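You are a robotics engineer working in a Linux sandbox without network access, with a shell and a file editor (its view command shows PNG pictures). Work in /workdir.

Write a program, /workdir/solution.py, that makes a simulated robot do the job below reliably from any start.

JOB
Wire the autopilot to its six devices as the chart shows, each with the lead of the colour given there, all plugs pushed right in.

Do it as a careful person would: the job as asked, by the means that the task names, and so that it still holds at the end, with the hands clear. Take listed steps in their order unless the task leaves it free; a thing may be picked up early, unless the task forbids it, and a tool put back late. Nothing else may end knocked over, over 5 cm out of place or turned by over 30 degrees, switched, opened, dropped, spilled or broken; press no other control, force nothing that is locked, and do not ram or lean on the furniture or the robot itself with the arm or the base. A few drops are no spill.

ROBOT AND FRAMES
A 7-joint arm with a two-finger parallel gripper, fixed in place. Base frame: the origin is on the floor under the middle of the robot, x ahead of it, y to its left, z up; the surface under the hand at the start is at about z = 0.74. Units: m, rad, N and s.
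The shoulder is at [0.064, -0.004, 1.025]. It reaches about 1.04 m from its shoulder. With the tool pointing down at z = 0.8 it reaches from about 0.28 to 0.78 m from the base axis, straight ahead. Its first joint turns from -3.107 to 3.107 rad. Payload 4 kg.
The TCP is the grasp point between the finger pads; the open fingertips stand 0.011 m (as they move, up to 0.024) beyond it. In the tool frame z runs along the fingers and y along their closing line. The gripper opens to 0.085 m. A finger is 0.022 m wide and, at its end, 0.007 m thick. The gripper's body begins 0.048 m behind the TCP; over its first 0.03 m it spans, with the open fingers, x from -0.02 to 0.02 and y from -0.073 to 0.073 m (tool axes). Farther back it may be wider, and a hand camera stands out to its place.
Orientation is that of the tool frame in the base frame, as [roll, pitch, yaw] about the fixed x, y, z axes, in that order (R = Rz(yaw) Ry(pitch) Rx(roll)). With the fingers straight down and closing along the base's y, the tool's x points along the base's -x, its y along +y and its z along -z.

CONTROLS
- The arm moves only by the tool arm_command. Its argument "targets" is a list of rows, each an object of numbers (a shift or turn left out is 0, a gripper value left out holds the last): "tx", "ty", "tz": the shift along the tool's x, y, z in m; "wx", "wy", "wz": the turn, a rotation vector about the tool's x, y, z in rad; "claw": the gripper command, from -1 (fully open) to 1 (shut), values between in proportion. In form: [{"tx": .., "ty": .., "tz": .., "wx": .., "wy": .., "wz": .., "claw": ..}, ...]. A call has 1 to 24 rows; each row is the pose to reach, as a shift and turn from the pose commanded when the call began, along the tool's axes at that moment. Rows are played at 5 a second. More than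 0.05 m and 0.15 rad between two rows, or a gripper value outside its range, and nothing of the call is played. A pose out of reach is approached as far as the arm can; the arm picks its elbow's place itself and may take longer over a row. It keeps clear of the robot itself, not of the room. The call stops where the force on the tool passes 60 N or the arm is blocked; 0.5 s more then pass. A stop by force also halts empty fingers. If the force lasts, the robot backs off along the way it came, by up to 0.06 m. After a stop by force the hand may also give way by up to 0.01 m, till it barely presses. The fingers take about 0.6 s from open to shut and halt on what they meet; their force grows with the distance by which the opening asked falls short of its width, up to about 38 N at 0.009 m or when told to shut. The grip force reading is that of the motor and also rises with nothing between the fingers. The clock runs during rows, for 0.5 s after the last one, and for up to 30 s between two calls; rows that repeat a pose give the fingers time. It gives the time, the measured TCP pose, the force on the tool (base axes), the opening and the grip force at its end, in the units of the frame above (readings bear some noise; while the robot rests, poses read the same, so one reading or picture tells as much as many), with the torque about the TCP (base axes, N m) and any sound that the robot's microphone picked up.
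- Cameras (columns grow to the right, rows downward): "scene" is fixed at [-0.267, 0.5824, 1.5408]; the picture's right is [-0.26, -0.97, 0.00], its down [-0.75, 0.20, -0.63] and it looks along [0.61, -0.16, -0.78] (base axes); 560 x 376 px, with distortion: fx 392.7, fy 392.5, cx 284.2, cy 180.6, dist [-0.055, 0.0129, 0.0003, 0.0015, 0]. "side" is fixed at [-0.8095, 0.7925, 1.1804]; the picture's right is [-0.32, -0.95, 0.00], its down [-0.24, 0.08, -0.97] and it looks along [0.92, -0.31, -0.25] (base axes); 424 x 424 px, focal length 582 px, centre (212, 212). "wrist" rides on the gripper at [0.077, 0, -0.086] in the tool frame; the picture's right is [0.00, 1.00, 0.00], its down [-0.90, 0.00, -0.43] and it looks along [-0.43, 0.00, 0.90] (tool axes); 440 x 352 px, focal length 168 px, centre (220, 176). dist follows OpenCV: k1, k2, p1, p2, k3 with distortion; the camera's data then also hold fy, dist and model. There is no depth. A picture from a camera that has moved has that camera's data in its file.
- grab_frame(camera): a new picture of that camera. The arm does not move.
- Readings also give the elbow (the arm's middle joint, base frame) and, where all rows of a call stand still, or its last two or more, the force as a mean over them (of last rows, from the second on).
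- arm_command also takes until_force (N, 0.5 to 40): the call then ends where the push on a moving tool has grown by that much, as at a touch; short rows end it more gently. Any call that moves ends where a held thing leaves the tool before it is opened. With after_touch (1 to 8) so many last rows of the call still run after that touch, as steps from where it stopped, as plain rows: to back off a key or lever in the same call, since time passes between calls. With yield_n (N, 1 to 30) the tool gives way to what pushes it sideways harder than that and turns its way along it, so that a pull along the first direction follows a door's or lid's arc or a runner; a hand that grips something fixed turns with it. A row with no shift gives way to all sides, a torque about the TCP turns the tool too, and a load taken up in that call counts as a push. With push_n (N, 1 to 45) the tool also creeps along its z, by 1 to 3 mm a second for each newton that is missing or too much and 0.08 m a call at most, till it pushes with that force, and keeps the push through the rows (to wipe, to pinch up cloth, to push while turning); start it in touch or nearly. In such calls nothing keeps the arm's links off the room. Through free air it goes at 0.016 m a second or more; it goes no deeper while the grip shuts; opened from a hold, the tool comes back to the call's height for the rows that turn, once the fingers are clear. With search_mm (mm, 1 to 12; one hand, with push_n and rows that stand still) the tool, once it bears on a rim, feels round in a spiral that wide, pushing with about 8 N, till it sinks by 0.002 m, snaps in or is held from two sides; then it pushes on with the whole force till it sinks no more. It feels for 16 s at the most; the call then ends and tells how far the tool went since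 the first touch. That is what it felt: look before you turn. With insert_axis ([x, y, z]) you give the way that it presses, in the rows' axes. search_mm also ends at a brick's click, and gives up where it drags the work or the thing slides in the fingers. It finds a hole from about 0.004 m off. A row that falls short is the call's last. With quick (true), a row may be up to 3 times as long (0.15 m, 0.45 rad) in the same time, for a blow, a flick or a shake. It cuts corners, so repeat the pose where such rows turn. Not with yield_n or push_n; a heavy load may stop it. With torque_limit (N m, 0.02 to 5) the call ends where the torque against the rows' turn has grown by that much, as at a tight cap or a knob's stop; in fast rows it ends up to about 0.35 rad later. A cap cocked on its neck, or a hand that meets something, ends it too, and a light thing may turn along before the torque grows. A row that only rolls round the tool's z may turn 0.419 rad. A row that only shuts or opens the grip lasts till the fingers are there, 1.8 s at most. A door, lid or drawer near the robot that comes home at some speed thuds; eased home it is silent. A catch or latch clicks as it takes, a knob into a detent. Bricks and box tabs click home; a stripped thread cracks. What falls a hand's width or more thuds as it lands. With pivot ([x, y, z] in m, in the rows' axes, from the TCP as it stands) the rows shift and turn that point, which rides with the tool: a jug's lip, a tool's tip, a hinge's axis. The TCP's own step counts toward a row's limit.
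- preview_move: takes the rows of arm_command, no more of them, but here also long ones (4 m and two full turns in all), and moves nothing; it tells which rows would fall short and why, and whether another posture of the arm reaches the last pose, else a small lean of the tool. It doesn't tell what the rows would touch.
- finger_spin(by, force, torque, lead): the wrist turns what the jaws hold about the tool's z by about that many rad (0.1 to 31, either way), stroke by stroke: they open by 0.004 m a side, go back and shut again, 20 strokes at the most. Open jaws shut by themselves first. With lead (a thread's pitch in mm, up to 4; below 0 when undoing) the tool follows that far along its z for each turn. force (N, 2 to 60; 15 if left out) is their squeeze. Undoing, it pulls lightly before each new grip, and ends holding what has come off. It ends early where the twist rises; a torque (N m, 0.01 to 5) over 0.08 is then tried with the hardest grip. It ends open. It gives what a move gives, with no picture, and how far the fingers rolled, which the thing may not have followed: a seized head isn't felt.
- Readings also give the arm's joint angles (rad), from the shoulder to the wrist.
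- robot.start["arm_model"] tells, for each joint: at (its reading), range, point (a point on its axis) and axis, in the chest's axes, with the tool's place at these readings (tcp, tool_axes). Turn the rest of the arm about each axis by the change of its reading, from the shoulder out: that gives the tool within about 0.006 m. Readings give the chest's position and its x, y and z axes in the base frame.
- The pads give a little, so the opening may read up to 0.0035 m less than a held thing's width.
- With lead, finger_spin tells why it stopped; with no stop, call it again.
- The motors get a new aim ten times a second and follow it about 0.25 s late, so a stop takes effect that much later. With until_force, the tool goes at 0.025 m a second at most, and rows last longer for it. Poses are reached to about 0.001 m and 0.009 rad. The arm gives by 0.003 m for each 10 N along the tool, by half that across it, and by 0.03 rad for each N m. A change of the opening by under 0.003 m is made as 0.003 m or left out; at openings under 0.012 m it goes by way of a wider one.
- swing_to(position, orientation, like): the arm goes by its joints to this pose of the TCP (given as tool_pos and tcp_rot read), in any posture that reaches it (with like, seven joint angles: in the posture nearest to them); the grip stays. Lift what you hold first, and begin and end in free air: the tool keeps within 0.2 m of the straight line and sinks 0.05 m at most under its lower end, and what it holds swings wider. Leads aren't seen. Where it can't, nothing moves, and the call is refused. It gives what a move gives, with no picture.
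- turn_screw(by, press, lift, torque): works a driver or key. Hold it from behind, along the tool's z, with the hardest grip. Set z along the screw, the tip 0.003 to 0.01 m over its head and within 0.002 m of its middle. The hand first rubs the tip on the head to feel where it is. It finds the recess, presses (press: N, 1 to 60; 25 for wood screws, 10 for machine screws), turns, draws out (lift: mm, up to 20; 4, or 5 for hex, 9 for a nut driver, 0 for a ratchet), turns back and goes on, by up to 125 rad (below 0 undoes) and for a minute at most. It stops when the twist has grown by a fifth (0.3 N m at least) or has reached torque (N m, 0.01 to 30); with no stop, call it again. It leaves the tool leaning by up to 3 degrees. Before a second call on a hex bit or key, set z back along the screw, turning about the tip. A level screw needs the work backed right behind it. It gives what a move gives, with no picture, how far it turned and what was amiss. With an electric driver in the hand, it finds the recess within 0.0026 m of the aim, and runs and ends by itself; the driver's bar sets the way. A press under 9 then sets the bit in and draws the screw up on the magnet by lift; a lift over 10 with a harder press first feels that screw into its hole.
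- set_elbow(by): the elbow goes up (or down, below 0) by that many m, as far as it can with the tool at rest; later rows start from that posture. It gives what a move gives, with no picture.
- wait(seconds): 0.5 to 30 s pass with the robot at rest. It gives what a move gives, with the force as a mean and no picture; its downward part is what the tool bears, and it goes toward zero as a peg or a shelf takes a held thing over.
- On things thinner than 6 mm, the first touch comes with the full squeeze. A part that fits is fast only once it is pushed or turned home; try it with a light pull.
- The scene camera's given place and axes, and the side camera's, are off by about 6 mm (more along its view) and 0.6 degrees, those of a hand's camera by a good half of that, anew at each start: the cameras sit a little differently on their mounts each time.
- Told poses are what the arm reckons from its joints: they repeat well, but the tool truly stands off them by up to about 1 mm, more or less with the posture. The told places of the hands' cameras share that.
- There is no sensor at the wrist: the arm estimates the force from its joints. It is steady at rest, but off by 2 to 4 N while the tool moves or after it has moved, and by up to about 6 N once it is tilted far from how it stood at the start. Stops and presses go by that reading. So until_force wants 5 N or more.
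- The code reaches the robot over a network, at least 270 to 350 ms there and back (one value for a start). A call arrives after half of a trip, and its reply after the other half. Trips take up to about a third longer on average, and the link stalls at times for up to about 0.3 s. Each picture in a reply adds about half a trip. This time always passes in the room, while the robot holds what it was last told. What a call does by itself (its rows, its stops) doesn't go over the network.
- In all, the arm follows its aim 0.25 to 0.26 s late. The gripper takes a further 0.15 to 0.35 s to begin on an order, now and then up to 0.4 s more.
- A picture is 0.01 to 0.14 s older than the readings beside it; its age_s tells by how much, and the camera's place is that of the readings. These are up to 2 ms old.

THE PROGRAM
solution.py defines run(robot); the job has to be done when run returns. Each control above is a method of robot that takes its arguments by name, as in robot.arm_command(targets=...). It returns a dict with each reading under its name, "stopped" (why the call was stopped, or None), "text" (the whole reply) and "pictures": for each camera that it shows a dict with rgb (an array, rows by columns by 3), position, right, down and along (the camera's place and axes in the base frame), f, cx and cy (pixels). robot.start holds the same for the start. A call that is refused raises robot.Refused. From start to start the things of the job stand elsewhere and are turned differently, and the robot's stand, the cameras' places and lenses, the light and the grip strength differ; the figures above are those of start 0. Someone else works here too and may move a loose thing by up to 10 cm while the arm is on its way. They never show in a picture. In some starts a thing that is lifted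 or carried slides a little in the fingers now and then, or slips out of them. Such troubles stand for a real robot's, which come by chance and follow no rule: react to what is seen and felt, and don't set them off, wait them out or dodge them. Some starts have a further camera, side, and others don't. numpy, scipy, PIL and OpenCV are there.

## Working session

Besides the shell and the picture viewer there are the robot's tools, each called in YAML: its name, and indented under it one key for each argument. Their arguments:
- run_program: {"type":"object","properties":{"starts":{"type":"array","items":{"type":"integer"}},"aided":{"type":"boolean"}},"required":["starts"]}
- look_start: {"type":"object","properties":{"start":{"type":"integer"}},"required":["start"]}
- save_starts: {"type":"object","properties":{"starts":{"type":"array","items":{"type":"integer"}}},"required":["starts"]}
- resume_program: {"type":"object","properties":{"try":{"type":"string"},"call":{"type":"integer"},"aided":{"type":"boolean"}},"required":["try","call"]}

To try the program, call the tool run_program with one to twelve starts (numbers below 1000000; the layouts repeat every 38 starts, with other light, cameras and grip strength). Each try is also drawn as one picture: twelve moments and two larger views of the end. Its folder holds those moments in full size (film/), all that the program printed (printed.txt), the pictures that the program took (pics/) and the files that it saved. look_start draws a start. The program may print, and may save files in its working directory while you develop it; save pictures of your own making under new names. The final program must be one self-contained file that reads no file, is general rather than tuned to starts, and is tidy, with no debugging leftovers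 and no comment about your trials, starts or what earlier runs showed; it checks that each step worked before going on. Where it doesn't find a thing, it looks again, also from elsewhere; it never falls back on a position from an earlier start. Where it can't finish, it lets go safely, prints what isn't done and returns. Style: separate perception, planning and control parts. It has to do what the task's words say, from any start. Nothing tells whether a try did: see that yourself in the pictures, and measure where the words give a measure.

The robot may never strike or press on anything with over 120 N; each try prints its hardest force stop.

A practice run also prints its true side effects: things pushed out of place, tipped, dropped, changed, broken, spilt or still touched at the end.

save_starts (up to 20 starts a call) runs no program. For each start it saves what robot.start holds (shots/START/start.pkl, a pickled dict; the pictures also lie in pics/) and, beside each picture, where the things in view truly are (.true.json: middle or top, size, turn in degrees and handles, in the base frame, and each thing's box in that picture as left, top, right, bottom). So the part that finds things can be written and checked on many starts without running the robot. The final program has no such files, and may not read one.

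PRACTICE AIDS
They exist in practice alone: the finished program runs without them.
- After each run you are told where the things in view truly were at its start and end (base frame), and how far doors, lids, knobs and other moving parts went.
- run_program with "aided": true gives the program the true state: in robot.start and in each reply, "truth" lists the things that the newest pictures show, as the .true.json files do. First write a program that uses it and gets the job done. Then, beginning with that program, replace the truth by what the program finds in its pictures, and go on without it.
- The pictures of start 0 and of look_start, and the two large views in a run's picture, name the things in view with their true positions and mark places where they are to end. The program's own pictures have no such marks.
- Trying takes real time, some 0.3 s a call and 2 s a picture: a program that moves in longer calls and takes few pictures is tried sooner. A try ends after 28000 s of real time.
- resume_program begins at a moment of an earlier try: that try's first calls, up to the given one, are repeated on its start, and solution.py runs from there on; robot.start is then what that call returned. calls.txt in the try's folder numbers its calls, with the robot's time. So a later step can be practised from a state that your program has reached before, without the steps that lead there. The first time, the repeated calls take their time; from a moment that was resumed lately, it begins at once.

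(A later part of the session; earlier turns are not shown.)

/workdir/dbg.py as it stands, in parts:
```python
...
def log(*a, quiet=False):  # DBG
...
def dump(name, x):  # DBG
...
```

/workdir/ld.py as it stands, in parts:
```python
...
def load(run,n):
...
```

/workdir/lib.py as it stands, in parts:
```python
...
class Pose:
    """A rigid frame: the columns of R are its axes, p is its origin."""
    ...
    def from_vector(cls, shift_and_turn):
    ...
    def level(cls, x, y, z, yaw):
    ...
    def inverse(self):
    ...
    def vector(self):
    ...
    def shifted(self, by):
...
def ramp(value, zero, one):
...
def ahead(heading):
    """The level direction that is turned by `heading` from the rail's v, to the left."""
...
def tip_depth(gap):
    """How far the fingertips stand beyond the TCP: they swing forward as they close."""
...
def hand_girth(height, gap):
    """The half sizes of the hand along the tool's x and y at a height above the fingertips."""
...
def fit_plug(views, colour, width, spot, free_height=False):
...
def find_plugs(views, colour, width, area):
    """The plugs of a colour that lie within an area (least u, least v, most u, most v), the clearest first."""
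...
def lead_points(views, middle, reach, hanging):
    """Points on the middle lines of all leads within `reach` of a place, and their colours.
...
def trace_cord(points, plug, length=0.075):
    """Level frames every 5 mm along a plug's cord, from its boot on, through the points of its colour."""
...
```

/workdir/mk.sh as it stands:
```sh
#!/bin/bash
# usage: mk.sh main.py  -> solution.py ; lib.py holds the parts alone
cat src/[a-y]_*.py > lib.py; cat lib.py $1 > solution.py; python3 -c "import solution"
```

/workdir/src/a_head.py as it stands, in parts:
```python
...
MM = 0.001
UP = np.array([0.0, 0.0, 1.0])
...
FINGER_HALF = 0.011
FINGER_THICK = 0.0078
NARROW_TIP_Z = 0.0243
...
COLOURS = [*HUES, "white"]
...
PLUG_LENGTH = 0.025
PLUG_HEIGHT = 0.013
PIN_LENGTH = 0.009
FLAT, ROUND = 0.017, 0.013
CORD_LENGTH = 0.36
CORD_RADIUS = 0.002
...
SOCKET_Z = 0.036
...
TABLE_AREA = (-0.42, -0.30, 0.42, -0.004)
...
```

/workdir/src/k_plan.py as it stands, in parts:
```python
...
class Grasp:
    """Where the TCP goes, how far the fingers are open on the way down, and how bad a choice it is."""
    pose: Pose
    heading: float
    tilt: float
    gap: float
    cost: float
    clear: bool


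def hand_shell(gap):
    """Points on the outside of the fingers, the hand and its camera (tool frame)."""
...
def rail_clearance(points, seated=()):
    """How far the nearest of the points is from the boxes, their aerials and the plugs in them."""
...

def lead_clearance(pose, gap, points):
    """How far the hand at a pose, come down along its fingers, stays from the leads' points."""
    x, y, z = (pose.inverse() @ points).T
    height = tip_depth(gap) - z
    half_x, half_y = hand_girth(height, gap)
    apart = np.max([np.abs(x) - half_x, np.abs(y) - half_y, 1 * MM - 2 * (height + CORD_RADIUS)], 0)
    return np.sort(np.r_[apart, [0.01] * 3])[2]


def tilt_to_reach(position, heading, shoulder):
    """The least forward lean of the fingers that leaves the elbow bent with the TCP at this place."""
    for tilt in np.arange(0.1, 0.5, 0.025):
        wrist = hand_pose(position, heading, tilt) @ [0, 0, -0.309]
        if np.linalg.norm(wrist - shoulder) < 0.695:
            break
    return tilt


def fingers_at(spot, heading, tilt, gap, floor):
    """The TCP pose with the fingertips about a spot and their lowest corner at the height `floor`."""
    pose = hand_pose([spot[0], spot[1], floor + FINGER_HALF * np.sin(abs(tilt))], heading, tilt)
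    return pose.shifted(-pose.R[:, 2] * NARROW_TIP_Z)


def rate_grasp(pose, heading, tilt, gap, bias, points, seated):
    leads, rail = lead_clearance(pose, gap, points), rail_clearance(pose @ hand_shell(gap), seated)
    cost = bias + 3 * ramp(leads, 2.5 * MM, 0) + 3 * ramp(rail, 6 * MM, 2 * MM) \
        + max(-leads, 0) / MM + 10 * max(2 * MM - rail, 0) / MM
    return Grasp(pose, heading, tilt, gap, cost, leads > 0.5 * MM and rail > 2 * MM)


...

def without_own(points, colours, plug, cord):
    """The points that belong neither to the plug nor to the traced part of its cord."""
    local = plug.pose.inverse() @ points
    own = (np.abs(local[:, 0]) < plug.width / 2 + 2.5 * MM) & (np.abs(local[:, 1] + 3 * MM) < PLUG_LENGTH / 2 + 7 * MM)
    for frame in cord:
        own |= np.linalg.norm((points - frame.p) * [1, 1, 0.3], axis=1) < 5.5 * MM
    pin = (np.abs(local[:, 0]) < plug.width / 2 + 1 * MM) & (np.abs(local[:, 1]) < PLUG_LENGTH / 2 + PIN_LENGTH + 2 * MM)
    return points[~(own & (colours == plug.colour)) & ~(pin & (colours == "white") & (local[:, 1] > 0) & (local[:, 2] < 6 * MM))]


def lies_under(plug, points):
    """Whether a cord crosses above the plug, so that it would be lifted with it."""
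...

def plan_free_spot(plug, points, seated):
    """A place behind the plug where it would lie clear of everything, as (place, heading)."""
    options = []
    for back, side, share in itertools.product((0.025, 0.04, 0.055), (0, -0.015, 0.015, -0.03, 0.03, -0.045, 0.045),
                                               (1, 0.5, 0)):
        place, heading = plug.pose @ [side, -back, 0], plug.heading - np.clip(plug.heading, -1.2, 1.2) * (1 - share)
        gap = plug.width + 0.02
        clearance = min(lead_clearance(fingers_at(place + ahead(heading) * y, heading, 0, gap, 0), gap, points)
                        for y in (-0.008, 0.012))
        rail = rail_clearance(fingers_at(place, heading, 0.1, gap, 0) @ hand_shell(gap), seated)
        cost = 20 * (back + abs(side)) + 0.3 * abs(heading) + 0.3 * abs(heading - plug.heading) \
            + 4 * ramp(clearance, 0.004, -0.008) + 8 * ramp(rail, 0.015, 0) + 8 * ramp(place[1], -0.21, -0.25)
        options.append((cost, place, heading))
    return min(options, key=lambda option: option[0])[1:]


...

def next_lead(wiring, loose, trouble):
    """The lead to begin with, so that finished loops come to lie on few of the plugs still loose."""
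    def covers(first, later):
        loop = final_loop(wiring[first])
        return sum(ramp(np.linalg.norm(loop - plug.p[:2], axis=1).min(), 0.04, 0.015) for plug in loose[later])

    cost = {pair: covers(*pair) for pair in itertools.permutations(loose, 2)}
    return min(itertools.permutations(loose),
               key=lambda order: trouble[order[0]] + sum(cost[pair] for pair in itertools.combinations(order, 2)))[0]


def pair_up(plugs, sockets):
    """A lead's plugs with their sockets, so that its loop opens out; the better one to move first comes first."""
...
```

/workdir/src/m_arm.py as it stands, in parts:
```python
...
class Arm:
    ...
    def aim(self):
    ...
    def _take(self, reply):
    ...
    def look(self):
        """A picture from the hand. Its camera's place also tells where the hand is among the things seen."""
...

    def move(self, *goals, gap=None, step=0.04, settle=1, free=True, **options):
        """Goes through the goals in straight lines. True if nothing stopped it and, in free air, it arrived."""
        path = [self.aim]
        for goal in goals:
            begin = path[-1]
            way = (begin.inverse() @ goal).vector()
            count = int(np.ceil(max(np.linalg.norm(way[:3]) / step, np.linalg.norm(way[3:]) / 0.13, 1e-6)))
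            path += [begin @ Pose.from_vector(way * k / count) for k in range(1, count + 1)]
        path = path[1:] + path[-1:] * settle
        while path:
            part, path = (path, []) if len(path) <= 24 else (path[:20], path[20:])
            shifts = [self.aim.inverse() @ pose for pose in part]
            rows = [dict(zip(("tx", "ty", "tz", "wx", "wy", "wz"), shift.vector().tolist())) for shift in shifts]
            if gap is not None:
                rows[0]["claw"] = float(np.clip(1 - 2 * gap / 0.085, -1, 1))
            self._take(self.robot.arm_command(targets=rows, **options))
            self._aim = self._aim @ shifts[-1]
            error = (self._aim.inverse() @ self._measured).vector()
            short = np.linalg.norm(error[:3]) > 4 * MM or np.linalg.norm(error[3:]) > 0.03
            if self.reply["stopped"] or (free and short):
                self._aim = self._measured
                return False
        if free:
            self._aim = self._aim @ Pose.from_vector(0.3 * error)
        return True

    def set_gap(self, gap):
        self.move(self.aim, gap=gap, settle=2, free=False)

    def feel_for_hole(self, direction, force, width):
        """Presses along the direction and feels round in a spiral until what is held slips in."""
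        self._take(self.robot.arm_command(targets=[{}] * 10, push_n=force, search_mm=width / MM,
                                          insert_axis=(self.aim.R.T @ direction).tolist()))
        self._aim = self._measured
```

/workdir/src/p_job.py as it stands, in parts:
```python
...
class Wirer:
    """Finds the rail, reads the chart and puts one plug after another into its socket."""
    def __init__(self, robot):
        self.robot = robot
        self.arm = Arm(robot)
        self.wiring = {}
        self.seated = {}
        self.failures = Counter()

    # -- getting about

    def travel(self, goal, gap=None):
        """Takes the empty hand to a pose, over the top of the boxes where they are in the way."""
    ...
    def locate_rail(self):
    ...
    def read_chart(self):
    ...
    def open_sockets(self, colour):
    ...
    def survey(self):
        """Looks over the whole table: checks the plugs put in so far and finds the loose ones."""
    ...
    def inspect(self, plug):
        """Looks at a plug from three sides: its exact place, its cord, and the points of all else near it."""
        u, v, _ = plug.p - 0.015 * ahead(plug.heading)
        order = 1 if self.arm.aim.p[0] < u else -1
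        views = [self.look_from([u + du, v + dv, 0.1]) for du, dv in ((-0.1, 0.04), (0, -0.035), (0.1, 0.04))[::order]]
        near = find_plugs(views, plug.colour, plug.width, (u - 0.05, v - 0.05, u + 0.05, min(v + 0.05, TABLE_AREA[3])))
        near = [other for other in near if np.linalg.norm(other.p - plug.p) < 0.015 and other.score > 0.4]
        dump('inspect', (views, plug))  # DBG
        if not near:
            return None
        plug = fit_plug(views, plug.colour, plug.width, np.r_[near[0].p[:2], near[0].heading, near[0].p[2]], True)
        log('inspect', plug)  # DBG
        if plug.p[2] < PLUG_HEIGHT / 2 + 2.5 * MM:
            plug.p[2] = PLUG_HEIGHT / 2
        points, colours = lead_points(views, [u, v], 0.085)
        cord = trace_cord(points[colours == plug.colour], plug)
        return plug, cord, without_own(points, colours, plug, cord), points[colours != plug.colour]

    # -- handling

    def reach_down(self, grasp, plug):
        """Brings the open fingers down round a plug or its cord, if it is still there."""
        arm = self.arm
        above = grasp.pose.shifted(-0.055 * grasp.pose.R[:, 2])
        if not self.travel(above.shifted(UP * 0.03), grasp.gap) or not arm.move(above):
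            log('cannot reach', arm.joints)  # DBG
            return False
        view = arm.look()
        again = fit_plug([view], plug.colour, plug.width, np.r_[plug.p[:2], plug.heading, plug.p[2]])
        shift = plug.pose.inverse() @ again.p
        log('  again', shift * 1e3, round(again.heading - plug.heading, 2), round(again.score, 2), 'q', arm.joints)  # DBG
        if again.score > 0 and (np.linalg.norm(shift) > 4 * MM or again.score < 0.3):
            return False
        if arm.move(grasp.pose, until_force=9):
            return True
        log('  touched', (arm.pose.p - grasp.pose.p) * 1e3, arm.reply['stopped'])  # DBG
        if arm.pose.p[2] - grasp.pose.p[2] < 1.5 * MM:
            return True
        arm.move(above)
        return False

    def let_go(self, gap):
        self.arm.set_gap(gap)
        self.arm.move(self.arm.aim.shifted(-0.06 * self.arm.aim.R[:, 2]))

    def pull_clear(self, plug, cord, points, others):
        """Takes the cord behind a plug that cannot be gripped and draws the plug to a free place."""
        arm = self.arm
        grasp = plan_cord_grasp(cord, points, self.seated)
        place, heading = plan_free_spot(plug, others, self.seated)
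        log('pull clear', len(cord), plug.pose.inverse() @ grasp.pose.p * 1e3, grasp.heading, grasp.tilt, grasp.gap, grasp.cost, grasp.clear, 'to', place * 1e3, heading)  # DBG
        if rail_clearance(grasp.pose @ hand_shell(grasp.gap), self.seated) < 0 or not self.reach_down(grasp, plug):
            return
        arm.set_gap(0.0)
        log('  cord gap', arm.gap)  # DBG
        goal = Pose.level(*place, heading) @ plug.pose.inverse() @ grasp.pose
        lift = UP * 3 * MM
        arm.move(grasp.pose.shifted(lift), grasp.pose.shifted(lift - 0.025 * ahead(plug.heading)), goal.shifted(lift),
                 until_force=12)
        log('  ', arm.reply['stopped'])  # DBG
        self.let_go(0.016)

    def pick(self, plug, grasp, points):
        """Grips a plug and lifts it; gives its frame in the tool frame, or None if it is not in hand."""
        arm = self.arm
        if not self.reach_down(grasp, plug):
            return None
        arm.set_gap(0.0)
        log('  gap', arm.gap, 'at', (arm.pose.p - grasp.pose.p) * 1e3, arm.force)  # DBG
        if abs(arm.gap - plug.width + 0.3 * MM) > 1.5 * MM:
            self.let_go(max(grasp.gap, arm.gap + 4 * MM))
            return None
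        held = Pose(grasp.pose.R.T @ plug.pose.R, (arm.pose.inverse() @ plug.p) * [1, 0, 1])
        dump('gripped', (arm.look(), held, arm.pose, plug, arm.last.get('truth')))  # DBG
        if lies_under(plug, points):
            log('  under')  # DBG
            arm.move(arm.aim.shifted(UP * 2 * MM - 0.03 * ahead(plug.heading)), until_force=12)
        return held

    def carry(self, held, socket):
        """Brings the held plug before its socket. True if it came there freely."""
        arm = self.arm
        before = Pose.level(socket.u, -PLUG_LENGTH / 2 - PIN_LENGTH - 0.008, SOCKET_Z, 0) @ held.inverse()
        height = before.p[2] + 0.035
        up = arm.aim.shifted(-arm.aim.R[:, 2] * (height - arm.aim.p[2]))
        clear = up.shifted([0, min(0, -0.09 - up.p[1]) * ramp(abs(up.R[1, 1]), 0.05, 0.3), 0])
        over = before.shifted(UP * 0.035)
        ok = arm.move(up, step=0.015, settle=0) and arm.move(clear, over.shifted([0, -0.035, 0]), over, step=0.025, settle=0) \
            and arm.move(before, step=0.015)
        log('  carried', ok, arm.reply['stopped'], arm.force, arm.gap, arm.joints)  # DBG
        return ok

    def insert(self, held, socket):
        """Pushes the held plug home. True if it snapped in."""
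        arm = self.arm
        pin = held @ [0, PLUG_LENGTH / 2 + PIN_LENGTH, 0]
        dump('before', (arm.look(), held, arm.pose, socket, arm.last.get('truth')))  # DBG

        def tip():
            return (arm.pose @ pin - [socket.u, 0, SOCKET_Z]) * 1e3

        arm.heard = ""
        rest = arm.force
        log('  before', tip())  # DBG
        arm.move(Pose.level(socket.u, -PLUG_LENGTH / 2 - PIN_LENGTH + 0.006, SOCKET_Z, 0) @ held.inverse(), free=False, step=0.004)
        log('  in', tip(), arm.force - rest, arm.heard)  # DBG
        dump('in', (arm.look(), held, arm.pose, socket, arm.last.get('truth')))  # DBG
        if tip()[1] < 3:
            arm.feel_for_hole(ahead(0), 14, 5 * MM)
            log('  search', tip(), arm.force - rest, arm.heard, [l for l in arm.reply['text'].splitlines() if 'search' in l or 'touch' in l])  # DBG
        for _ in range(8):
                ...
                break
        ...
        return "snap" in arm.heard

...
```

View /workdir/v/a.png

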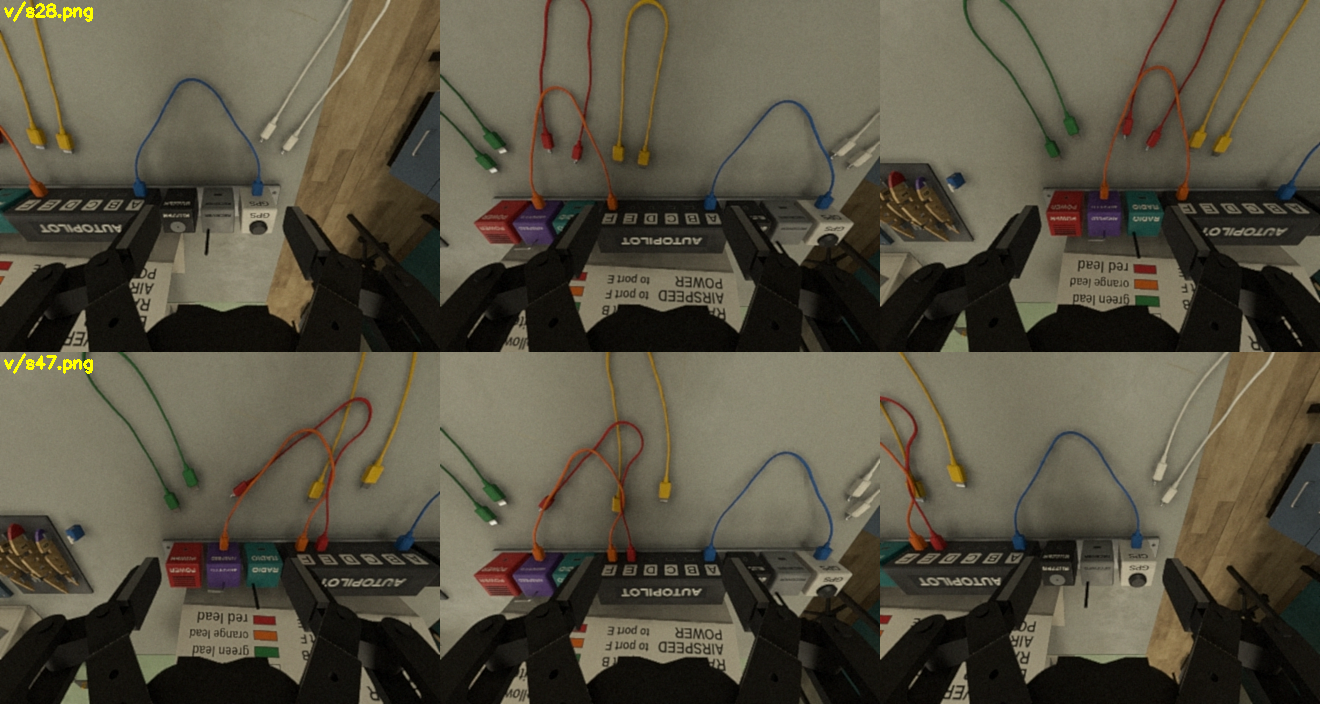

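```bash
cd /workdir && python3 - <<'EOF'
s=open('src/k_plan.py').read()
a=s.index('def lead_clearance'); b=s.index('def tilt_to_reach')
s=s[:a]+'''def lead_clearance(pose, gap, points, headroom=np.inf):
    """How far the fingers, come down to a pose and closing, stay from the leads' points.

    What passes between them higher than `headroom` above their tips does not count.
    """
    x, y, z = np.abs((pose.inverse() @ points).T)
    height = tip_depth(gap) - (points - pose.p) @ pose.R[:, 2]
    apart = np.max([x - FINGER_HALF, y - gap / 2 - FINGER_THICK, 1 * MM - 2 * (height + CORD_RADIUS),
                    np.minimum(gap / 2 - y, height - headroom)], 0)
    return np.sort(np.r_[apart, [0.01] * 3])[2]


def brushes(pose, gap, points):
    """How many of the leads' points the hand would push aside on its way down to a pose."""
    x, y, z = (pose.inverse() @ points).T
    half_x, half_y = hand_girth(tip_depth(gap) - z, gap)
    return np.sum((np.abs(x) < half_x) & (np.abs(y) < half_y) & (z < tip_depth(gap)))


'''+s[b:]
a=s.index('def rate_grasp'); b=s.index('def without_own')
s=s[:a]+'''def rate_grasp(pose, gap, width, bias, points, seated, headroom=np.inf):
    leads, rail = lead_clearance(pose, gap, points, headroom), rail_clearance(pose @ hand_shell(gap), seated)
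    cost = bias + 2 * ramp(leads, 2.5 * MM, 0) + 2 * ramp(rail, 6 * MM, 2 * MM) + ramp(brushes(pose, gap, points), 0, 60) \\
        + (6 - leads / MM) * (leads < 0.3 * MM) + (100 - rail / MM) * (rail < 2 * MM)
    return Grasp(pose, gap, width, cost)


def plan_firm_grasp(plug, least_tilt, points, seated):
    """The best way to take a plug by the rear of its body, with the pin standing out in front."""
    grasps = []
    base = plug.p[2] - PLUG_HEIGHT / 2
    for (room, shift), (back, raised), lean in itertools.product(
            [(5.5, 0), (4, 0), (2.5, 0), (3, 1.2), (3, -1.2)], [(4.5, 0), (7, 0), (9.5, 0), (4.5, 1)], (0, 0.1, 0.2)):
        tilt, gap = min(least_tilt + lean, max(least_tilt, 0.3)), plug.width + 2 * room * MM
        floor = max(base + 1.5 * MM, 5 * MM * raised)
        pose = fingers_at(plug.pose @ [shift * MM, -back * MM, 0], plug.heading, tilt, floor)
        bias = 0.25 * (5.5 - room + abs(shift)) + 0.3 * (back - 4.5) + raised * (1.2 + 10 * (tilt - 0.1)) + 7 * lean
        grasps.append(rate_grasp(pose, gap, plug.width, bias, points, seated))
    return min(grasps, key=lambda grasp: grasp.cost)


def plan_shifting_grasps(plug, cord, points, seated):
    """Ways to take a plug, or its cord, that are good enough to draw it over the table; the best first."""
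    grasps = []
    base = plug.p[2] - PLUG_HEIGHT / 2
    for (room, shift), back, floor, tilt in itertools.product(
            [(3, 0), (5.5, 0), (5, 2.5), (5, -2.5), (10, 0), (10, 6), (10, -6), (18, 0)], (-8, 0, 8, 14), (1.5, 5), (0.03, 0.25)):
        pose = fingers_at(plug.pose @ [shift * MM, -back * MM, 0], plug.heading, tilt, base + floor * MM)
        bias = 0.1 * abs(room - 5.5) + 0.1 * abs(shift) + 0.04 * abs(back) + 0.1 * floor + 8 * tilt
        grasps.append(rate_grasp(pose, plug.width + 2 * room * MM, plug.width, bias, points, seated, PLUG_HEIGHT - floor * MM))
    for (k, frame), room, turn, tilt in itertools.product(enumerate(cord), (6, 4, 2.5), (0, -0.3, 0.3), (0.03, 0.25)):
        gap = 2 * (CORD_RADIUS + room * MM) + 2 * FINGER_HALF * abs(turn) + 2 * MM
        pose = fingers_at(frame.p, frame.vector()[5] + turn, tilt, max(frame.p[2] - 6 * MM, 0.5 * MM))
        bias = 0.7 + 0.2 * k + 0.2 * (6 - room) + 3 * abs(turn) + 8 * tilt
        grasps.append(rate_grasp(pose, gap, 2 * CORD_RADIUS, bias, points, seated))
    return sorted(grasps, key=lambda grasp: grasp.cost)


'''+s[b:]
s=s.replace('''    """Where the TCP goes, how far the fingers are open on the way down, and how bad a choice it is."""
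    pose: Pose
    heading: float
    tilt: float
    gap: float
    cost: float
    clear: bool
''','''    """Where the TCP goes, the opening on the way down, the width to be gripped, and how bad a choice it is."""
    pose: Pose
    gap: float
    width: float
    cost: float
''')
s=s.replace('def fingers_at(spot, heading, tilt, gap, floor):','def fingers_at(spot, heading, tilt, floor):')
a=s.index('def plan_free_spot'); b=s.index('def next_lead')
s=s[:a]+'''def plan_free_spot(plug, points, seated, tried):
    """A level frame near the plug where it would lie clear of everything, away from the places tried."""
    options = []
    gap = plug.width + 0.018
    for back, side, share in itertools.product((-0.025, 0, 0.025, 0.04, 0.055), np.linspace(-0.045, 0.045, 7), (1, 0.5, 0)):
        if back < 0.02 and abs(side) < 0.02:
            continue
        place, heading = plug.pose @ [side, -back, 0], plug.heading - np.clip(plug.heading, -1.2, 1.2) * (1 - share)
        clearance = min(lead_clearance(fingers_at(place + ahead(heading) * y, heading, 0, 0), gap, points)
                        for y in (-0.012, 0.012))
        rail = rail_clearance(fingers_at(place, heading, 0.1, 0) @ hand_shell(gap), seated)
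        cost = 20 * np.hypot(back, side) + 0.4 * (back < 0.02) + 0.3 * abs(heading) + 0.3 * abs(heading - plug.heading) \\
            + 4 * ramp(clearance, 0.005, -0.008) + 8 * ramp(rail, 0.015, 0) \\
            + 8 * ramp(place[1], -0.19, -0.24) + 8 * ramp(abs(place[0]), 0.31, 0.34) \\
            + sum(2 * ramp(np.linalg.norm(place - other), 0.025, 0.005) for other in tried)
        options.append((cost, Pose.level(*place, heading)))
    return min(options, key=lambda option: option[0])[1]


def final_loop(sockets):
    """Points (u, v) along the loop that a lead makes once it joins its two sockets."""
    left, right = (socket.u for socket in sockets)
    depth = np.sqrt(max(CORD_LENGTH ** 2 - (1.15 * (right - left)) ** 2, 0)) / 2
    return np.c_[np.linspace(left, right, 60), -0.03 - depth * (1 - np.linspace(-1, 1, 60) ** 2)]


'''+s[b:]
s=s.replace('    x, y, z = np.abs((pose.inverse() @ points).T)\n    height = tip_depth(gap) - (points - pose.p) @ pose.R[:, 2]\n','    x, y, z = (pose.inverse() @ points).T\n    x, y, height = np.abs(x), np.abs(y), tip_depth(gap) - z\n')
s=s.replace('ramp(np.linalg.norm(loop - plug.p[:2], axis=1).min(), 0.04, 0.015)','ramp(np.linalg.norm(loop - plug.p[:2], axis=1).min(), 0.035, 0.012)')
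open('src/k_plan.py','w').write(s)
s=open('src/a_head.py').read().replace('CORD_LENGTH = 0.36','CORD_LENGTH = 0.35')
open('src/a_head.py','w').write(s)

s=open('src/m_arm.py').read()
a=s.index('            self._take(self.robot.arm_command(targets=rows, **options))'); b=s.index('    def set_gap')
s=s[:a]+'''            self._take(self.robot.arm_command(targets=rows, **options))
            self._aim = self._aim @ shifts[-1]
            if not self.reply["stopped"] and not self._near_aim(leeway):
                log('  lag', (self._aim.inverse() @ self._measured).vector() * 1e3, self.joints)  # DBG
                self._take(self.robot.arm_command(targets=[{}] * 3))
            if self.reply["stopped"] or not self._near_aim(leeway):
                log('  stop', self.reply['stopped'], (self._aim.inverse() @ self._measured).vector() * 1e3, self.joints)  # DBG
                self._aim = self._measured
                return False
        if not pressing:
            self._aim = self._aim @ Pose.from_vector(0.3 * (self._aim.inverse() @ self._measured).vector())
        return True

    def _near_aim(self, leeway):
        error = (self._aim.inverse() @ self._measured).vector()
        return np.linalg.norm(error[:3]) < leeway and np.linalg.norm(error[3:]) < 8 * leeway

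'''+s[b:]
s=s.replace('settle=1, free=True, **options):','settle=1, pressing=False, **options):')
s=s.replace('''True if nothing stopped it and, in free air, it arrived."""
''','''True if it arrived, as far as a `pressing` arm that gives can."""
        leeway = 0.04 if pressing else 0.004
''')
s=s.replace('settle=2, free=False)','settle=2, pressing=True)')
open('src/m_arm.py','w').write(s)

s=open('src/p_job.py').read()
a=s.index('    # -- handling')
s=s[:a]+'''    # -- handling

    def grip(self, grasp, plug):
        """Brings the open fingers down round a plug or its cord, if it is still there, and shuts them."""
        arm = self.arm
        above = grasp.pose.shifted(-0.055 * grasp.pose.R[:, 2])
        if not self.travel(above.shifted(UP * 0.03), grasp.gap) or not arm.move(above):
            log('cannot reach', arm.joints)  # DBG
            return False
        view = arm.look()
        again = fit_plug([view], plug.colour, plug.width, np.r_[plug.p[:2], plug.heading, plug.p[2]])
        shift = plug.pose.inverse() @ again.p
        log('  again', shift * 1e3, round(again.heading - plug.heading, 2), round(again.score, 2), 'q', arm.joints)  # DBG
        dump('again', (view, plug, grasp.pose, grasp.gap))  # DBG
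        if again.score > 0 and (np.linalg.norm(shift) > 5 * MM or again.score < 0.3):
            return False
        if not arm.move(grasp.pose, until_force=9) and arm.pose.p[2] - grasp.pose.p[2] > 1.5 * MM:
            log('  touched', (arm.pose.p - grasp.pose.p) * 1e3)  # DBG
            arm.move(above)
            return False
        arm.set_gap(0.0)
        log('  gap', arm.gap, 'at', (arm.pose.p - grasp.pose.p) * 1e3, arm.force)  # DBG
        return True

    def let_go(self, gap):
        self.arm.set_gap(gap)
        self.arm.move(self.arm.aim.shifted(-0.06 * self.arm.aim.R[:, 2]))

    def draw_aside(self, plug, grasp, others):
        """Draws a plug that cannot be gripped firmly to a free place."""
        arm = self.arm
        spot = plan_free_spot(plug, others, self.seated, self.tried[plug.colour])
        self.tried[plug.colour].append(spot.p)
        log('draw aside', plug.pose.inverse() @ (grasp.pose @ [0, 0, NARROW_TIP_Z]) * 1e3, round(grasp.gap, 3), grasp.width, round(grasp.cost, 1), 'to', plug.pose.inverse() @ spot.p * 1e3, round(spot.vector()[5], 2))  # DBG
        if not self.grip(grasp, plug):
            return
        lift = UP * 3 * MM
        back = min((plug.pose.inverse() @ spot.p)[1], 0) / 2 * ahead(plug.heading)
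        arm.move(grasp.pose.shifted(lift), grasp.pose.shifted(lift + back),
                 (spot @ plug.pose.inverse() @ grasp.pose).shifted(lift), until_force=10)
        arm.move(arm.aim.shifted(-lift / 2))
        self.let_go(max(arm.gap + 0.01, 0.016))

    def pick(self, plug, grasp, points):
        """Grips a plug; gives its frame in the tool frame, or None if it is not properly in hand."""
        arm = self.arm
        if not self.grip(grasp, plug):
            return None
        if abs(arm.gap - plug.width + 0.3 * MM) > 1.5 * MM:
            self.let_go(max(grasp.gap, arm.gap + 4 * MM))
            return None
        held = Pose(grasp.pose.R.T @ plug.pose.R, (arm.pose.inverse() @ plug.p) * [1, 0, 1])
        dump('gripped', (arm.look(), held, arm.pose, plug, arm.last.get('truth')))  # DBG
        if lies_under(plug, points):
            log('  under')  # DBG
            arm.move(arm.aim.shifted(UP * 2 * MM - 0.025 * ahead(plug.heading)), until_force=10)
        return held

    def carry(self, held, socket):
        """Brings the held plug before its socket. True if it came there freely."""
        arm = self.arm
        before = Pose.level(socket.u, -PLUG_LENGTH / 2 - PIN_LENGTH - 0.008, SOCKET_Z, 0) @ held.inverse()
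        height = before.p[2] + 0.03
        up = arm.aim.shifted(-arm.aim.R[:, 2] * (height - arm.aim.p[2]))
        clear = up.shifted([0, min(0, -0.09 - up.p[1]) * ramp(abs(up.R[1, 1]), 0.999, 0.95), 0])
        over = before.shifted(UP * 0.03)
        ok = arm.move(up, clear, over.shifted([0, -0.03, 0]), over, before, step=0.02, until_force=12)
        log('  carried', ok, arm.reply['stopped'], arm.force, arm.gap, arm.joints)  # DBG
        return ok

    def insert(self, held, socket):
        """Pushes the held plug home. True if it snapped in."""
        arm = self.arm
        pin = held @ [0, PLUG_LENGTH / 2 + PIN_LENGTH, 0]
        dump('before', (arm.look(), held, arm.pose, socket, arm.last.get('truth')))  # DBG

        def tip():
            return (arm.pose @ pin - [socket.u, 0, SOCKET_Z]) * 1e3

        def note(tag):  # DBG
            log('  ', tag, tip(), 'rot', (arm.pose @ held).vector()[3:] * 57.3, 'F', arm.force - rest, arm.heard, true_tip(arm, socket))  # DBG

        arm.heard = ""
        rest = arm.force
        note('before')  # DBG
        arm.move(Pose.level(socket.u, -PLUG_LENGTH / 2 - PIN_LENGTH + 0.006, SOCKET_Z, 0) @ held.inverse(), pressing=True, step=0.004)
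        note('in')  # DBG
        for _ in range(10):
            force = arm.force - rest
            if "snap" in arm.heard or force[1] < -40:
                break
            arm.move(arm.aim.shifted([0, 4 * MM, 0] + COMP * force * [1, 0, 1] * MM), pressing=True)
            note('push')  # DBG
        return "snap" in arm.heard

    def put_back(self, held, plug):
        """Lays the held plug down where it was taken from."""
        arm = self.arm
        arm.move(arm.pose.shifted([0, -0.025, 0]))
        down = plug.pose.shifted(UP * 2 * MM) @ held.inverse()
        arm.move(arm.aim.shifted([0, -0.03, 0.035]), down.shifted(UP * 0.065), down.shifted(UP * 0.02), step=0.025)
        arm.move(down, until_force=7)
        self.let_go(plug.width + 0.01)

    def connect(self, plug, socket):
        """One attempt at taking a plug to its socket."""
        arm = self.arm
        seen = self.inspect(plug)
        if seen is None:
            return
        plug, cord, points, others = seen
        tilt = tilt_to_reach([socket.u, -0.02, 0.055], 0, arm.shoulder)
        grasp = plan_firm_grasp(plug, tilt, points, self.seated)
        log('grasp', plug.pose.inverse() @ (grasp.pose @ [0, 0, NARROW_TIP_Z]) * 1e3, round(np.arccos(-grasp.pose.R[2, 2]), 2), round(grasp.gap, 3), round(grasp.cost, 1))  # DBG
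        if grasp.cost > 3.5 + 1.5 * len(self.tried[plug.colour]):
            other = plan_shifting_grasps(plug, cord, points, self.seated)[0]
            if other.cost < min(grasp.cost + 1, 100):
                self.draw_aside(plug, other, others)
                return
        held = self.pick(plug, grasp, points) if grasp.cost < 100 else None
        if held is None:
            return
        if self.carry(held, socket) and self.insert(held, socket):
            arm.move(arm.pose.shifted([0, 1 * MM, 0]), pressing=True)
            log('  relaxed', arm.force)  # DBG
            self.let_go(plug.width + 7 * MM)
            if "pop" not in arm.heard:
                self.seated[socket] = plug.colour
                self.tried[plug.colour] = []
        else:
            self.put_back(held, plug)

    def work(self):
        self.locate_rail()
        self.read_chart()
        for _ in range(40):
            loose = self.survey()
            if not loose:
                break
            begun = [colour for colour in loose if len(self.open_sockets(colour)) == 1 and self.failures[colour] < 4]
            colour = begun[0] if begun else next_lead(self.wiring, loose, {c: self.failures[c] // 3 for c in loose})
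            pairs = pair_up(loose[colour], self.open_sockets(colour))
            plug, socket = pairs[0]
            log(f'== {self.arm.reply["t"]:.0f}s', colour, socket.name, plug.p[:2] * 1e3, round(plug.heading, 2))  # DBG
            self.connect(plug, socket)
            if socket not in self.seated:
                self.failures[colour] += 1
            if self.failures.total() > 14:  # DBG
                break  # DBG


def run(robot):
    wirer = Wirer(robot)
    global COMP  # DBG
    COMP = 0.25 * (int(robot.start['tool_pos'][0] * 1e4) % 2)  # DBG
    log('COMP', COMP)  # DBG
    wirer.work()
    print('seated', len(wirer.seated), dict(wirer.failures))  # DBG
'''
s=s.replace('''        self.failures = Counter()
''','''        self.failures = Counter()
        self.tried = {colour: [] for colour in COLOURS}
''')
s=s.replace('lead_points(views, [u, v], 0.085)','lead_points(views, [u, v], 0.085, list(self.seated.values()))')
open('src/p_job.py','w').write(s)
EOF
cat >> dbg.py <<'EOF'
def true_tip(arm, socket):  # DBG
    if 'truth' not in arm.last or socket.plug_width != FLAT: return ''  # DBG
    arm.look(); best = None  # DBG
    for t in arm.last['truth']:  # DBG
        if 'plug' in t['name']:  # DBG
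            p = arm.frame.inverse() @ np.array(t['centre']) - [socket.u, -0.017, SOCKET_Z]  # DBG
            if best is None or np.linalg.norm(p) < np.linalg.norm(best[0]): best = (p, t)  # DBG
    return ('true', best[0] * 1e3, best[1]['tilt'], round(best[1]['yaw'] - np.degrees(arm.frame.vector()[5]), 1)) if best else ''  # DBG
EOF
./mk.sh dbg.py; cat > t24.py <<'EOF'
from ld import *
import time
run=sys.argv[1]
for n in map(int,sys.argv[2:]):
    views,plug=load(run,n)
    u,v,_=plug.p-0.015*ahead(plug.heading)
    near=find_plugs(views, plug.colour, plug.width, (u - 0.05, v - 0.05, u + 0.05, min(v + 0.05, TABLE_AREA[3])))
    plug=min(near,key=lambda o:np.linalg.norm(o.p-plug.p))
    t=time.time(); pts,col=lead_points(views,[u,v],0.085,['orange','blue','red'] if n>20 else [])
    cord=trace_cord(pts[col==plug.colour],plug); P=without_own(pts,col,plug,cord)
    g=plan_firm_grasp(plug,0.1,P,[]); h=plan_shifting_grasps(plug,cord,P,[])[0]; sp=plan_free_spot(plug,pts[col!=plug.colour],[],[])
    f=lambda g:(plug.pose.inverse()@(g.pose@[0,0,NARROW_TIP_Z])*1e3,round(g.gap,3),round(g.cost,1))
    print(n,plug.colour,f(g),f(h),plug.pose.inverse()@sp.p*1e3,round(time.time()-t,2))
EOF
python3 t24.py 011_start5 3 8 15 17 29 31 33 35 40 42 48
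```

```text
3 orange (array([ 0. , -4.5, -3.9]), 0.024, 0.0) (array([ 0.  ,  0.  , -4.67]), 0.024, 0.4) [  0. -25.   0.] 0.62
8 orange (array([-1.2 , -4.5 , -1.75]), 0.019, 103.9) (array([  0.6 , -47.48,  -5.67]), 0.018, 2.0) [  0. -25.   0.] 0.55
15 blue (array([ 0. , -4.5, -3.9]), 0.028, 0.0) (array([ 0.  ,  0.  , -4.67]), 0.028, 0.4) [  0. -25.   0.] 0.33
17 green (array([-0. , -4.5, -3.9]), 0.028, 0.0) (array([ 0.  ,  0.  , -4.67]), 0.028, 0.4) [ -0. -25.   0.] 0.56
29 yellow (array([ 0. , -4.5, -3.9]), 0.028, 0.0) (array([ 0.  ,  0.  , -4.67]), 0.028, 0.4) [  0. -25.   0.] 0.54
31 yellow (array([ 0. , -4.5, -3.9]), 0.028, 0.0) (array([ 0.  ,  0.  , -4.67]), 0.028, 0.4) [  0. -25.   0.] 0.52
33 white (array([ 0. , -4.5, -3.9]), 0.024, 0.0) (array([ 0.  ,  0.  , -4.67]), 0.024, 0.4) [  0. -25.   0.] 0.52
35 red (array([ 0. , -4.5, -3.9]), 0.024, 0.0) (array([ 0.  ,  0.  , -4.67]), 0.024, 0.4) [ 30. -25.   0.] 0.47
40 red (array([ 0. , -4.5, -3.9]), 0.024, 19.6) (array([ 0.  ,  0.  , -4.67]), 0.024, 1.4) [ 30. -25.   0.] 0.49
42 red (array([ 0. , -4.5, -3.9]), 0.024, 19.8) (array([ 0.  ,  0.  , -4.67]), 0.024, 1.4) [ 30. -25.   0.] 0.45
48 yellow (array([-0. , -4.5, -3.9]), 0.028, 0.0) (array([ 0.  ,  0.  , -4.67]), 0.028, 0.4) [  0. -25.   0.] 0.48
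```

```bash
cd /workdir && sed -i 's/ramp(abs(up.R\[1, 1\]), 0.999, 0.95)/ramp(abs(up.R[1, 1]), 0.05, 0.3)/' src/p_job.py && ./mk.sh dbg.py
```

```text
(no output)
```

run_program:
  starts: [5,0,9,22]
  aided: true

```text
start 5: the program crashed; ended at 116 s after 64 calls; force stops 0; side effects: none; picture: runs/013_start5/film.png
truly, at the start (base frame, m): blue lead middle [0.375, 0.19, 0.742]; blue plug middle [0.468, 0.124, 0.746], turned -115.0 degrees; blue plug middle [0.486, 0.162, 0.746], turned -115.0 degrees; yellow lead middle [0.374, -0.038, 0.742]; yellow plug middle [0.481, -0.081, 0.746], turned -101.0 degrees; yellow plug middle [0.489, -0.039, 0.746], turned -101.0 degrees; white lead middle [0.382, 0.351, 0.742]; white plug middle [0.473, 0.28, 0.746], turned -117.0 degrees; white plug middle [0.492, 0.317, 0.746], turned -117.0 degrees; green lead middle [0.383, -0.324, 0.742]; green plug middle [0.483, -0.268, 0.746], turned -71.0 degrees; green plug middle [0.496, -0.308, 0.746], turned -71.0 degrees; orange lead middle [0.43, 0.062, 0.742]; orange plug middle [0.543, 0.082, 0.746], turned -90.0 degrees; orange plug middle [0.543, 0.04, 0.746], turned -90.0 degrees; red lead middle [0.367, -0.124, 0.742]
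truly, at the end (base frame, m): blue lead middle [0.375, 0.19, 0.742]; blue plug middle [0.468, 0.124, 0.746], turned -115.0 degrees; blue plug middle [0.486, 0.162, 0.746], turned -115.0 degrees; yellow lead middle [0.374, -0.038, 0.742]; yellow plug middle [0.481, -0.081, 0.746], turned -101.0 degrees; yellow plug middle [0.489, -0.039, 0.746], turned -101.0 degrees; white lead middle [0.382, 0.351, 0.742]; white plug middle [0.473, 0.28, 0.746], turned -117.0 degrees; white plug middle [0.492, 0.317, 0.746], turned -117.0 degrees; green lead middle [0.383, -0.324, 0.742]; green plug middle [0.483, -0.268, 0.746], turned -71.0 degrees; green plug middle [0.496, -0.308, 0.746], turned -71.0 degrees; orange lead middle [0.461, -0.114, 0.754]; orange plug middle [0.527, 0.045, 0.747], turned -36.0 degrees; orange plug middle [0.562, -0.225, 0.776], turned -91.0 degrees; red lead middle [0.367, -0.124, 0.742]
Traceback (most recent call last):
  File "solution.py", line 1078, in run
    wirer.work()
    ~~~~~~~~~~^^
  File "solution.py", line 1058, in work
    loose = self.survey()
  File "solution.py", line 890, in survey
    views = [self.look_from([u, v, 0.19]) for u, v in ((-0.22, -0.095), (0, -0.12), (0.22, -0.095))[::order]]
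             ~~~~~~~~~~~~~~^^^^^^^^^^^^^^
  File "solution.py", line 856, in look_from
    self.travel(pose, FULL_GAP)
    ~~~~~~~~~~~^^^^^^^^^^^^^^^^
  File "solution.py", line 849, in travel
    return arm.move(*over, goal, gap=gap)
           ~~~~~~~~^^^^^^^^^^^^^^^^^^^^^^
  File "solution.py", line 796, in move
    rows = [dict(zip(("tx", "ty", "tz", "wx", "wy", "wz"), shift.vector().tolist())) for shift in shifts]
                                                           ~~~~~~~~~~~~^^
  File "solution.py", line 98, in vector
    return np.r_[self.p, Rotation.from_matrix(self.R).as_rotvec()]
                         ~~~~~~~~~~~~~~~~~~~~^^^^^^^^
  File "scipy/spatial/transform/_rotation.pyx", line 1143, in scipy.spatial.transform._rotation.Rotation.from_matrix
ValueError: Non-positive determinant (left-handed or null coordinate frame) in rotation matrix 0: [[ 0. -0.  0.]
 [-0.  0. -0.]
 [ 0. -0.  0.]].

start 0: the program crashed; ended at 337 s after 182 calls; force stops 0; side effects: ap blue lead b is still touched; picture: runs/013_start0/film.png
truly, at the start (base frame, m): blue lead middle [0.16, 0.445, 0.744]; blue plug middle [0.201, 0.554, 0.746], turned -9.0 degrees; blue plug middle [0.159, 0.559, 0.746], turned -9.0 degrees; yellow lead middle [0.244, 0.422, 0.743]; yellow plug middle [0.359, 0.419, 0.746], turned -79.0 degrees; yellow plug middle [0.353, 0.46, 0.746], turned -81.0 degrees; white lead middle [-0.003, 0.528, 0.742]; white plug middle [0.103, 0.574, 0.746], turned -56.0 degrees; white plug middle [0.079, 0.609, 0.746], turned -56.0 degrees; green lead middle [0.42, 0.144, 0.744]; green plug middle [0.488, 0.237, 0.746], turned -42.0 degrees; green plug middle [0.497, 0.221, 0.746], turned -40.0 degrees; orange lead middle [0.209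, 0.389, 0.744]; orange plug middle [0.233, 0.499, 0.747], turned -26.0 degrees; orange plug middle [0.277, 0.487, 0.747], turned -23.0 degrees; red lead middle [0.387, 0.193, 0.742]
truly, at the end (base frame, m): blue lead middle [0.168, 0.552, 0.759]; blue plug middle [0.309, 0.557, 0.776], turned -45.0 degrees; blue plug middle [0.167, 0.691, 0.776], turned -45.0 degrees; yellow lead middle [0.333, 0.311, 0.743]; yellow plug middle [0.461, 0.332, 0.746], turned -62.0 degrees; yellow plug middle [0.361, 0.439, 0.746], turned -26.0 degrees; white lead middle [-0.003, 0.528, 0.742]; white plug middle [0.103, 0.574, 0.746], turned -56.0 degrees; white plug middle [0.079, 0.609, 0.746], turned -56.0 degrees; green lead middle [0.448, 0.123, 0.742]; green plug middle [0.485, 0.233, 0.746], turned -21.0 degrees; green plug middle [0.5, 0.221, 0.746], turned -23.0 degrees; orange lead middle [0.266, 0.368, 0.747]; orange plug middle [0.268, 0.463, 0.746], turned -28.0 degrees; orange plug middle [0.272, 0.49, 0.753], turned 9.0 degrees; red lead middle [0.419, 0.312, 0.759]
Traceback (most recent call last):
  File "solution.py", line 1078, in run
    wirer.work()
    ~~~~~~~~~~^^
  File "solution.py", line 1066, in work
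    self.connect(plug, socket)
    ~~~~~~~~~~~~^^^^^^^^^^^^^^
  File "solution.py", line 1044, in connect
    if self.carry(held, socket) and self.insert(held, socket):
                                    ~~~~~~~~~~~^^^^^^^^^^^^^^
  File "solution.py", line 1013, in insert
    arm.move(arm.aim.shifted([0, 4 * MM, 0] + COMP * force * [1, 0, 1] * MM), pressing=True)
    ~~~~~~~~^^^^^^^^^^^^^^^^^^^^^^^^^^^^^^^^^^^^^^^^^^^^^^^^^^^^^^^^^^^^^^^^^^^^^^^^^^^^^^^^
  File "solution.py", line 789, in move
    way = (begin.inverse() @ goal).vector()
  File "solution.py", line 98, in vector
    return np.r_[self.p, Rotation.from_matrix(self.R).as_rotvec()]
                         ~~~~~~~~~~~~~~~~~~~~^^^^^^^^
  File "scipy/spatial/transform/_rotation.pyx", line 1143, in scipy.spatial.transform._rotation.Rotation.from_matrix
ValueError: Non-positive determinant (left-handed or null coordinate frame) in rotation matrix 0: [[ 0.  0. -0.]
 [ 0.  0. -0.]
 [-0. -0.  0.]].

start 9: the program crashed; ended at 22 s after 26 calls; force stops 0; side effects: none; picture: runs/013_start9/film.png
truly, at the start (base frame, m): blue lead middle [0.152, 0.52, 0.743]; blue plug middle [0.233, 0.606, 0.746], turned -38.0 degrees; blue plug middle [0.194, 0.624, 0.746], turned -32.0 degrees; yellow lead middle [0.303, 0.327, 0.742]; yellow plug middle [0.382, 0.411, 0.746], turned -33.0 degrees; yellow plug middle [0.346, 0.433, 0.746], turned -33.0 degrees; white lead middle [0.012, 0.658, 0.741]; white plug middle [0.128, 0.659, 0.746], turned -79.0 degrees; white plug middle [0.12, 0.7, 0.746], turned -79.0 degrees; green lead middle [0.475, 0.171, 0.742]; green plug middle [0.538, 0.268, 0.746], turned -44.0 degrees; green plug middle [0.568, 0.239, 0.746], turned -44.0 degrees; orange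 lead middle [0.182, 0.493, 0.743]; orange plug middle [0.277, 0.557, 0.746], turned -64.0 degrees; orange plug middle [0.295, 0.521, 0.746], turned -68.0 degrees; red lead middle [0.32, 0.216, 0.742]
truly, at the end (base frame, m): blue lead middle [0.152, 0.52, 0.743]; blue plug middle [0.233, 0.606, 0.746], turned -38.0 degrees; blue plug middle [0.194, 0.624, 0.746], turned -32.0 degrees; yellow lead middle [0.303, 0.327, 0.742]; yellow plug middle [0.382, 0.411, 0.746], turned -33.0 degrees; yellow plug middle [0.346, 0.433, 0.746], turned -33.0 degrees; white lead middle [0.012, 0.658, 0.741]; white plug middle [0.128, 0.659, 0.746], turned -79.0 degrees; white plug middle [0.12, 0.7, 0.746], turned -79.0 degrees; green lead middle [0.475, 0.171, 0.742]; green plug middle [0.538, 0.268, 0.746], turned -44.0 degrees; green plug middle [0.568, 0.239, 0.746], turned -44.0 degrees; orange lead middle [0.182, 0.493, 0.743]; orange plug middle [0.277, 0.557, 0.746], turned -64.0 degrees; orange plug middle [0.295, 0.521, 0.746], turned -68.0 degrees; red lead middle [0.32, 0.216, 0.742]
Traceback (most recent call last):
  File "solution.py", line 1078, in run
    wirer.work()
    ~~~~~~~~~~^^
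  File "solution.py", line 1055, in work
    self.locate_rail()
    ~~~~~~~~~~~~~~~~^^
  File "solution.py", line 867, in locate_rail
    arm.take_work_posture()
    ~~~~~~~~~~~~~~~~~~~~~^^
  File "solution.py", line 776, in take_work_posture
    raise Unfinished("the arm cannot take its work posture")
<run_path>.Unfinished: the arm cannot take its work posture

start 22: the program crashed; ended at 776 s after 450 calls; force stops 0; side effects: none; picture: runs/013_start22/film.png
truly, at the start (base frame, m): blue lead middle [0.213, 0.505, 0.742]; blue plug middle [0.309, 0.568, 0.746], turned -46.0 degrees; blue plug middle [0.279, 0.599, 0.746], turned -46.0 degrees; yellow lead middle [0.367, 0.379, 0.742]; yellow plug middle [0.457, 0.452, 0.746], turned -38.0 degrees; yellow plug middle [0.424, 0.478, 0.746], turned -37.0 degrees; white lead middle [0.264, 0.624, 0.742]; white plug middle [0.363, 0.62, 0.746], turned -23.0 degrees; white plug middle [0.324, 0.636, 0.746], turned -23.0 degrees; green lead middle [0.589, 0.148, 0.742]; green plug middle [0.59, 0.263, 0.746], turned -11.0 degrees; green plug middle [0.631, 0.255, 0.746], turned -11.0 degrees; orange lead middle [0.394, 0.425, 0.743]; orange plug middle [0.45, 0.526, 0.746], turned -40.0 degrees; orange plug middle [0.483, 0.499, 0.746], turned -40.0 degrees; red lead middle [0.457, 0.353, 0.742]
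truly, at the end (base frame, m): blue lead middle [0.275, 0.589, 0.757]; blue plug middle [0.415, 0.592, 0.776], turned -46.0 degrees; blue plug middle [0.277, 0.73, 0.776], turned -44.0 degrees; yellow lead middle [0.368, 0.364, 0.742]; yellow plug middle [0.453, 0.448, 0.746], turned -40.0 degrees; yellow plug middle [0.428, 0.451, 0.746], turned -48.0 degrees; white lead middle [0.355, 0.536, 0.757]; white plug middle [0.487, 0.52, 0.776], turned -45.0 degrees; white plug middle [0.345, 0.635, 0.746], turned 55.0 degrees; green lead middle [0.44, 0.426, 0.76]; green plug middle [0.439, 0.568, 0.776], turned -44.0 degrees; green plug middle [0.581, 0.426, 0.776], turned -46.0 degrees; orange lead middle [0.502, 0.352, 0.758]; orange plug middle [0.535, 0.471, 0.776], turned -45.0 degrees; orange plug middle [0.627, 0.38, 0.776], turned -45.0 degrees; red lead middle [0.523, 0.347, 0.759]
Traceback (most recent call last):
  File "solution.py", line 1078, in run
    wirer.work()
    ~~~~~~~~~~^^
  File "solution.py", line 1058, in work
    loose = self.survey()
  File "solution.py", line 890, in survey
    views = [self.look_from([u, v, 0.19]) for u, v in ((-0.22, -0.095), (0, -0.12), (0.22, -0.095))[::order]]
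             ~~~~~~~~~~~~~~^^^^^^^^^^^^^^
  File "solution.py", line 856, in look_from
    self.travel(pose, FULL_GAP)
    ~~~~~~~~~~~^^^^^^^^^^^^^^^^
  File "solution.py", line 849, in travel
    return arm.move(*over, goal, gap=gap)
           ~~~~~~~~^^^^^^^^^^^^^^^^^^^^^^
  File "solution.py", line 799, in move
    self._take(self.robot.arm_command(targets=rows, **options))
               ~~~~~~~~~~~~~~~~~~~~~~^^^^^^^^^^^^^^^^^^^^^^^^^
Refused: row 2 steps farther than a row can; nothing moved
```

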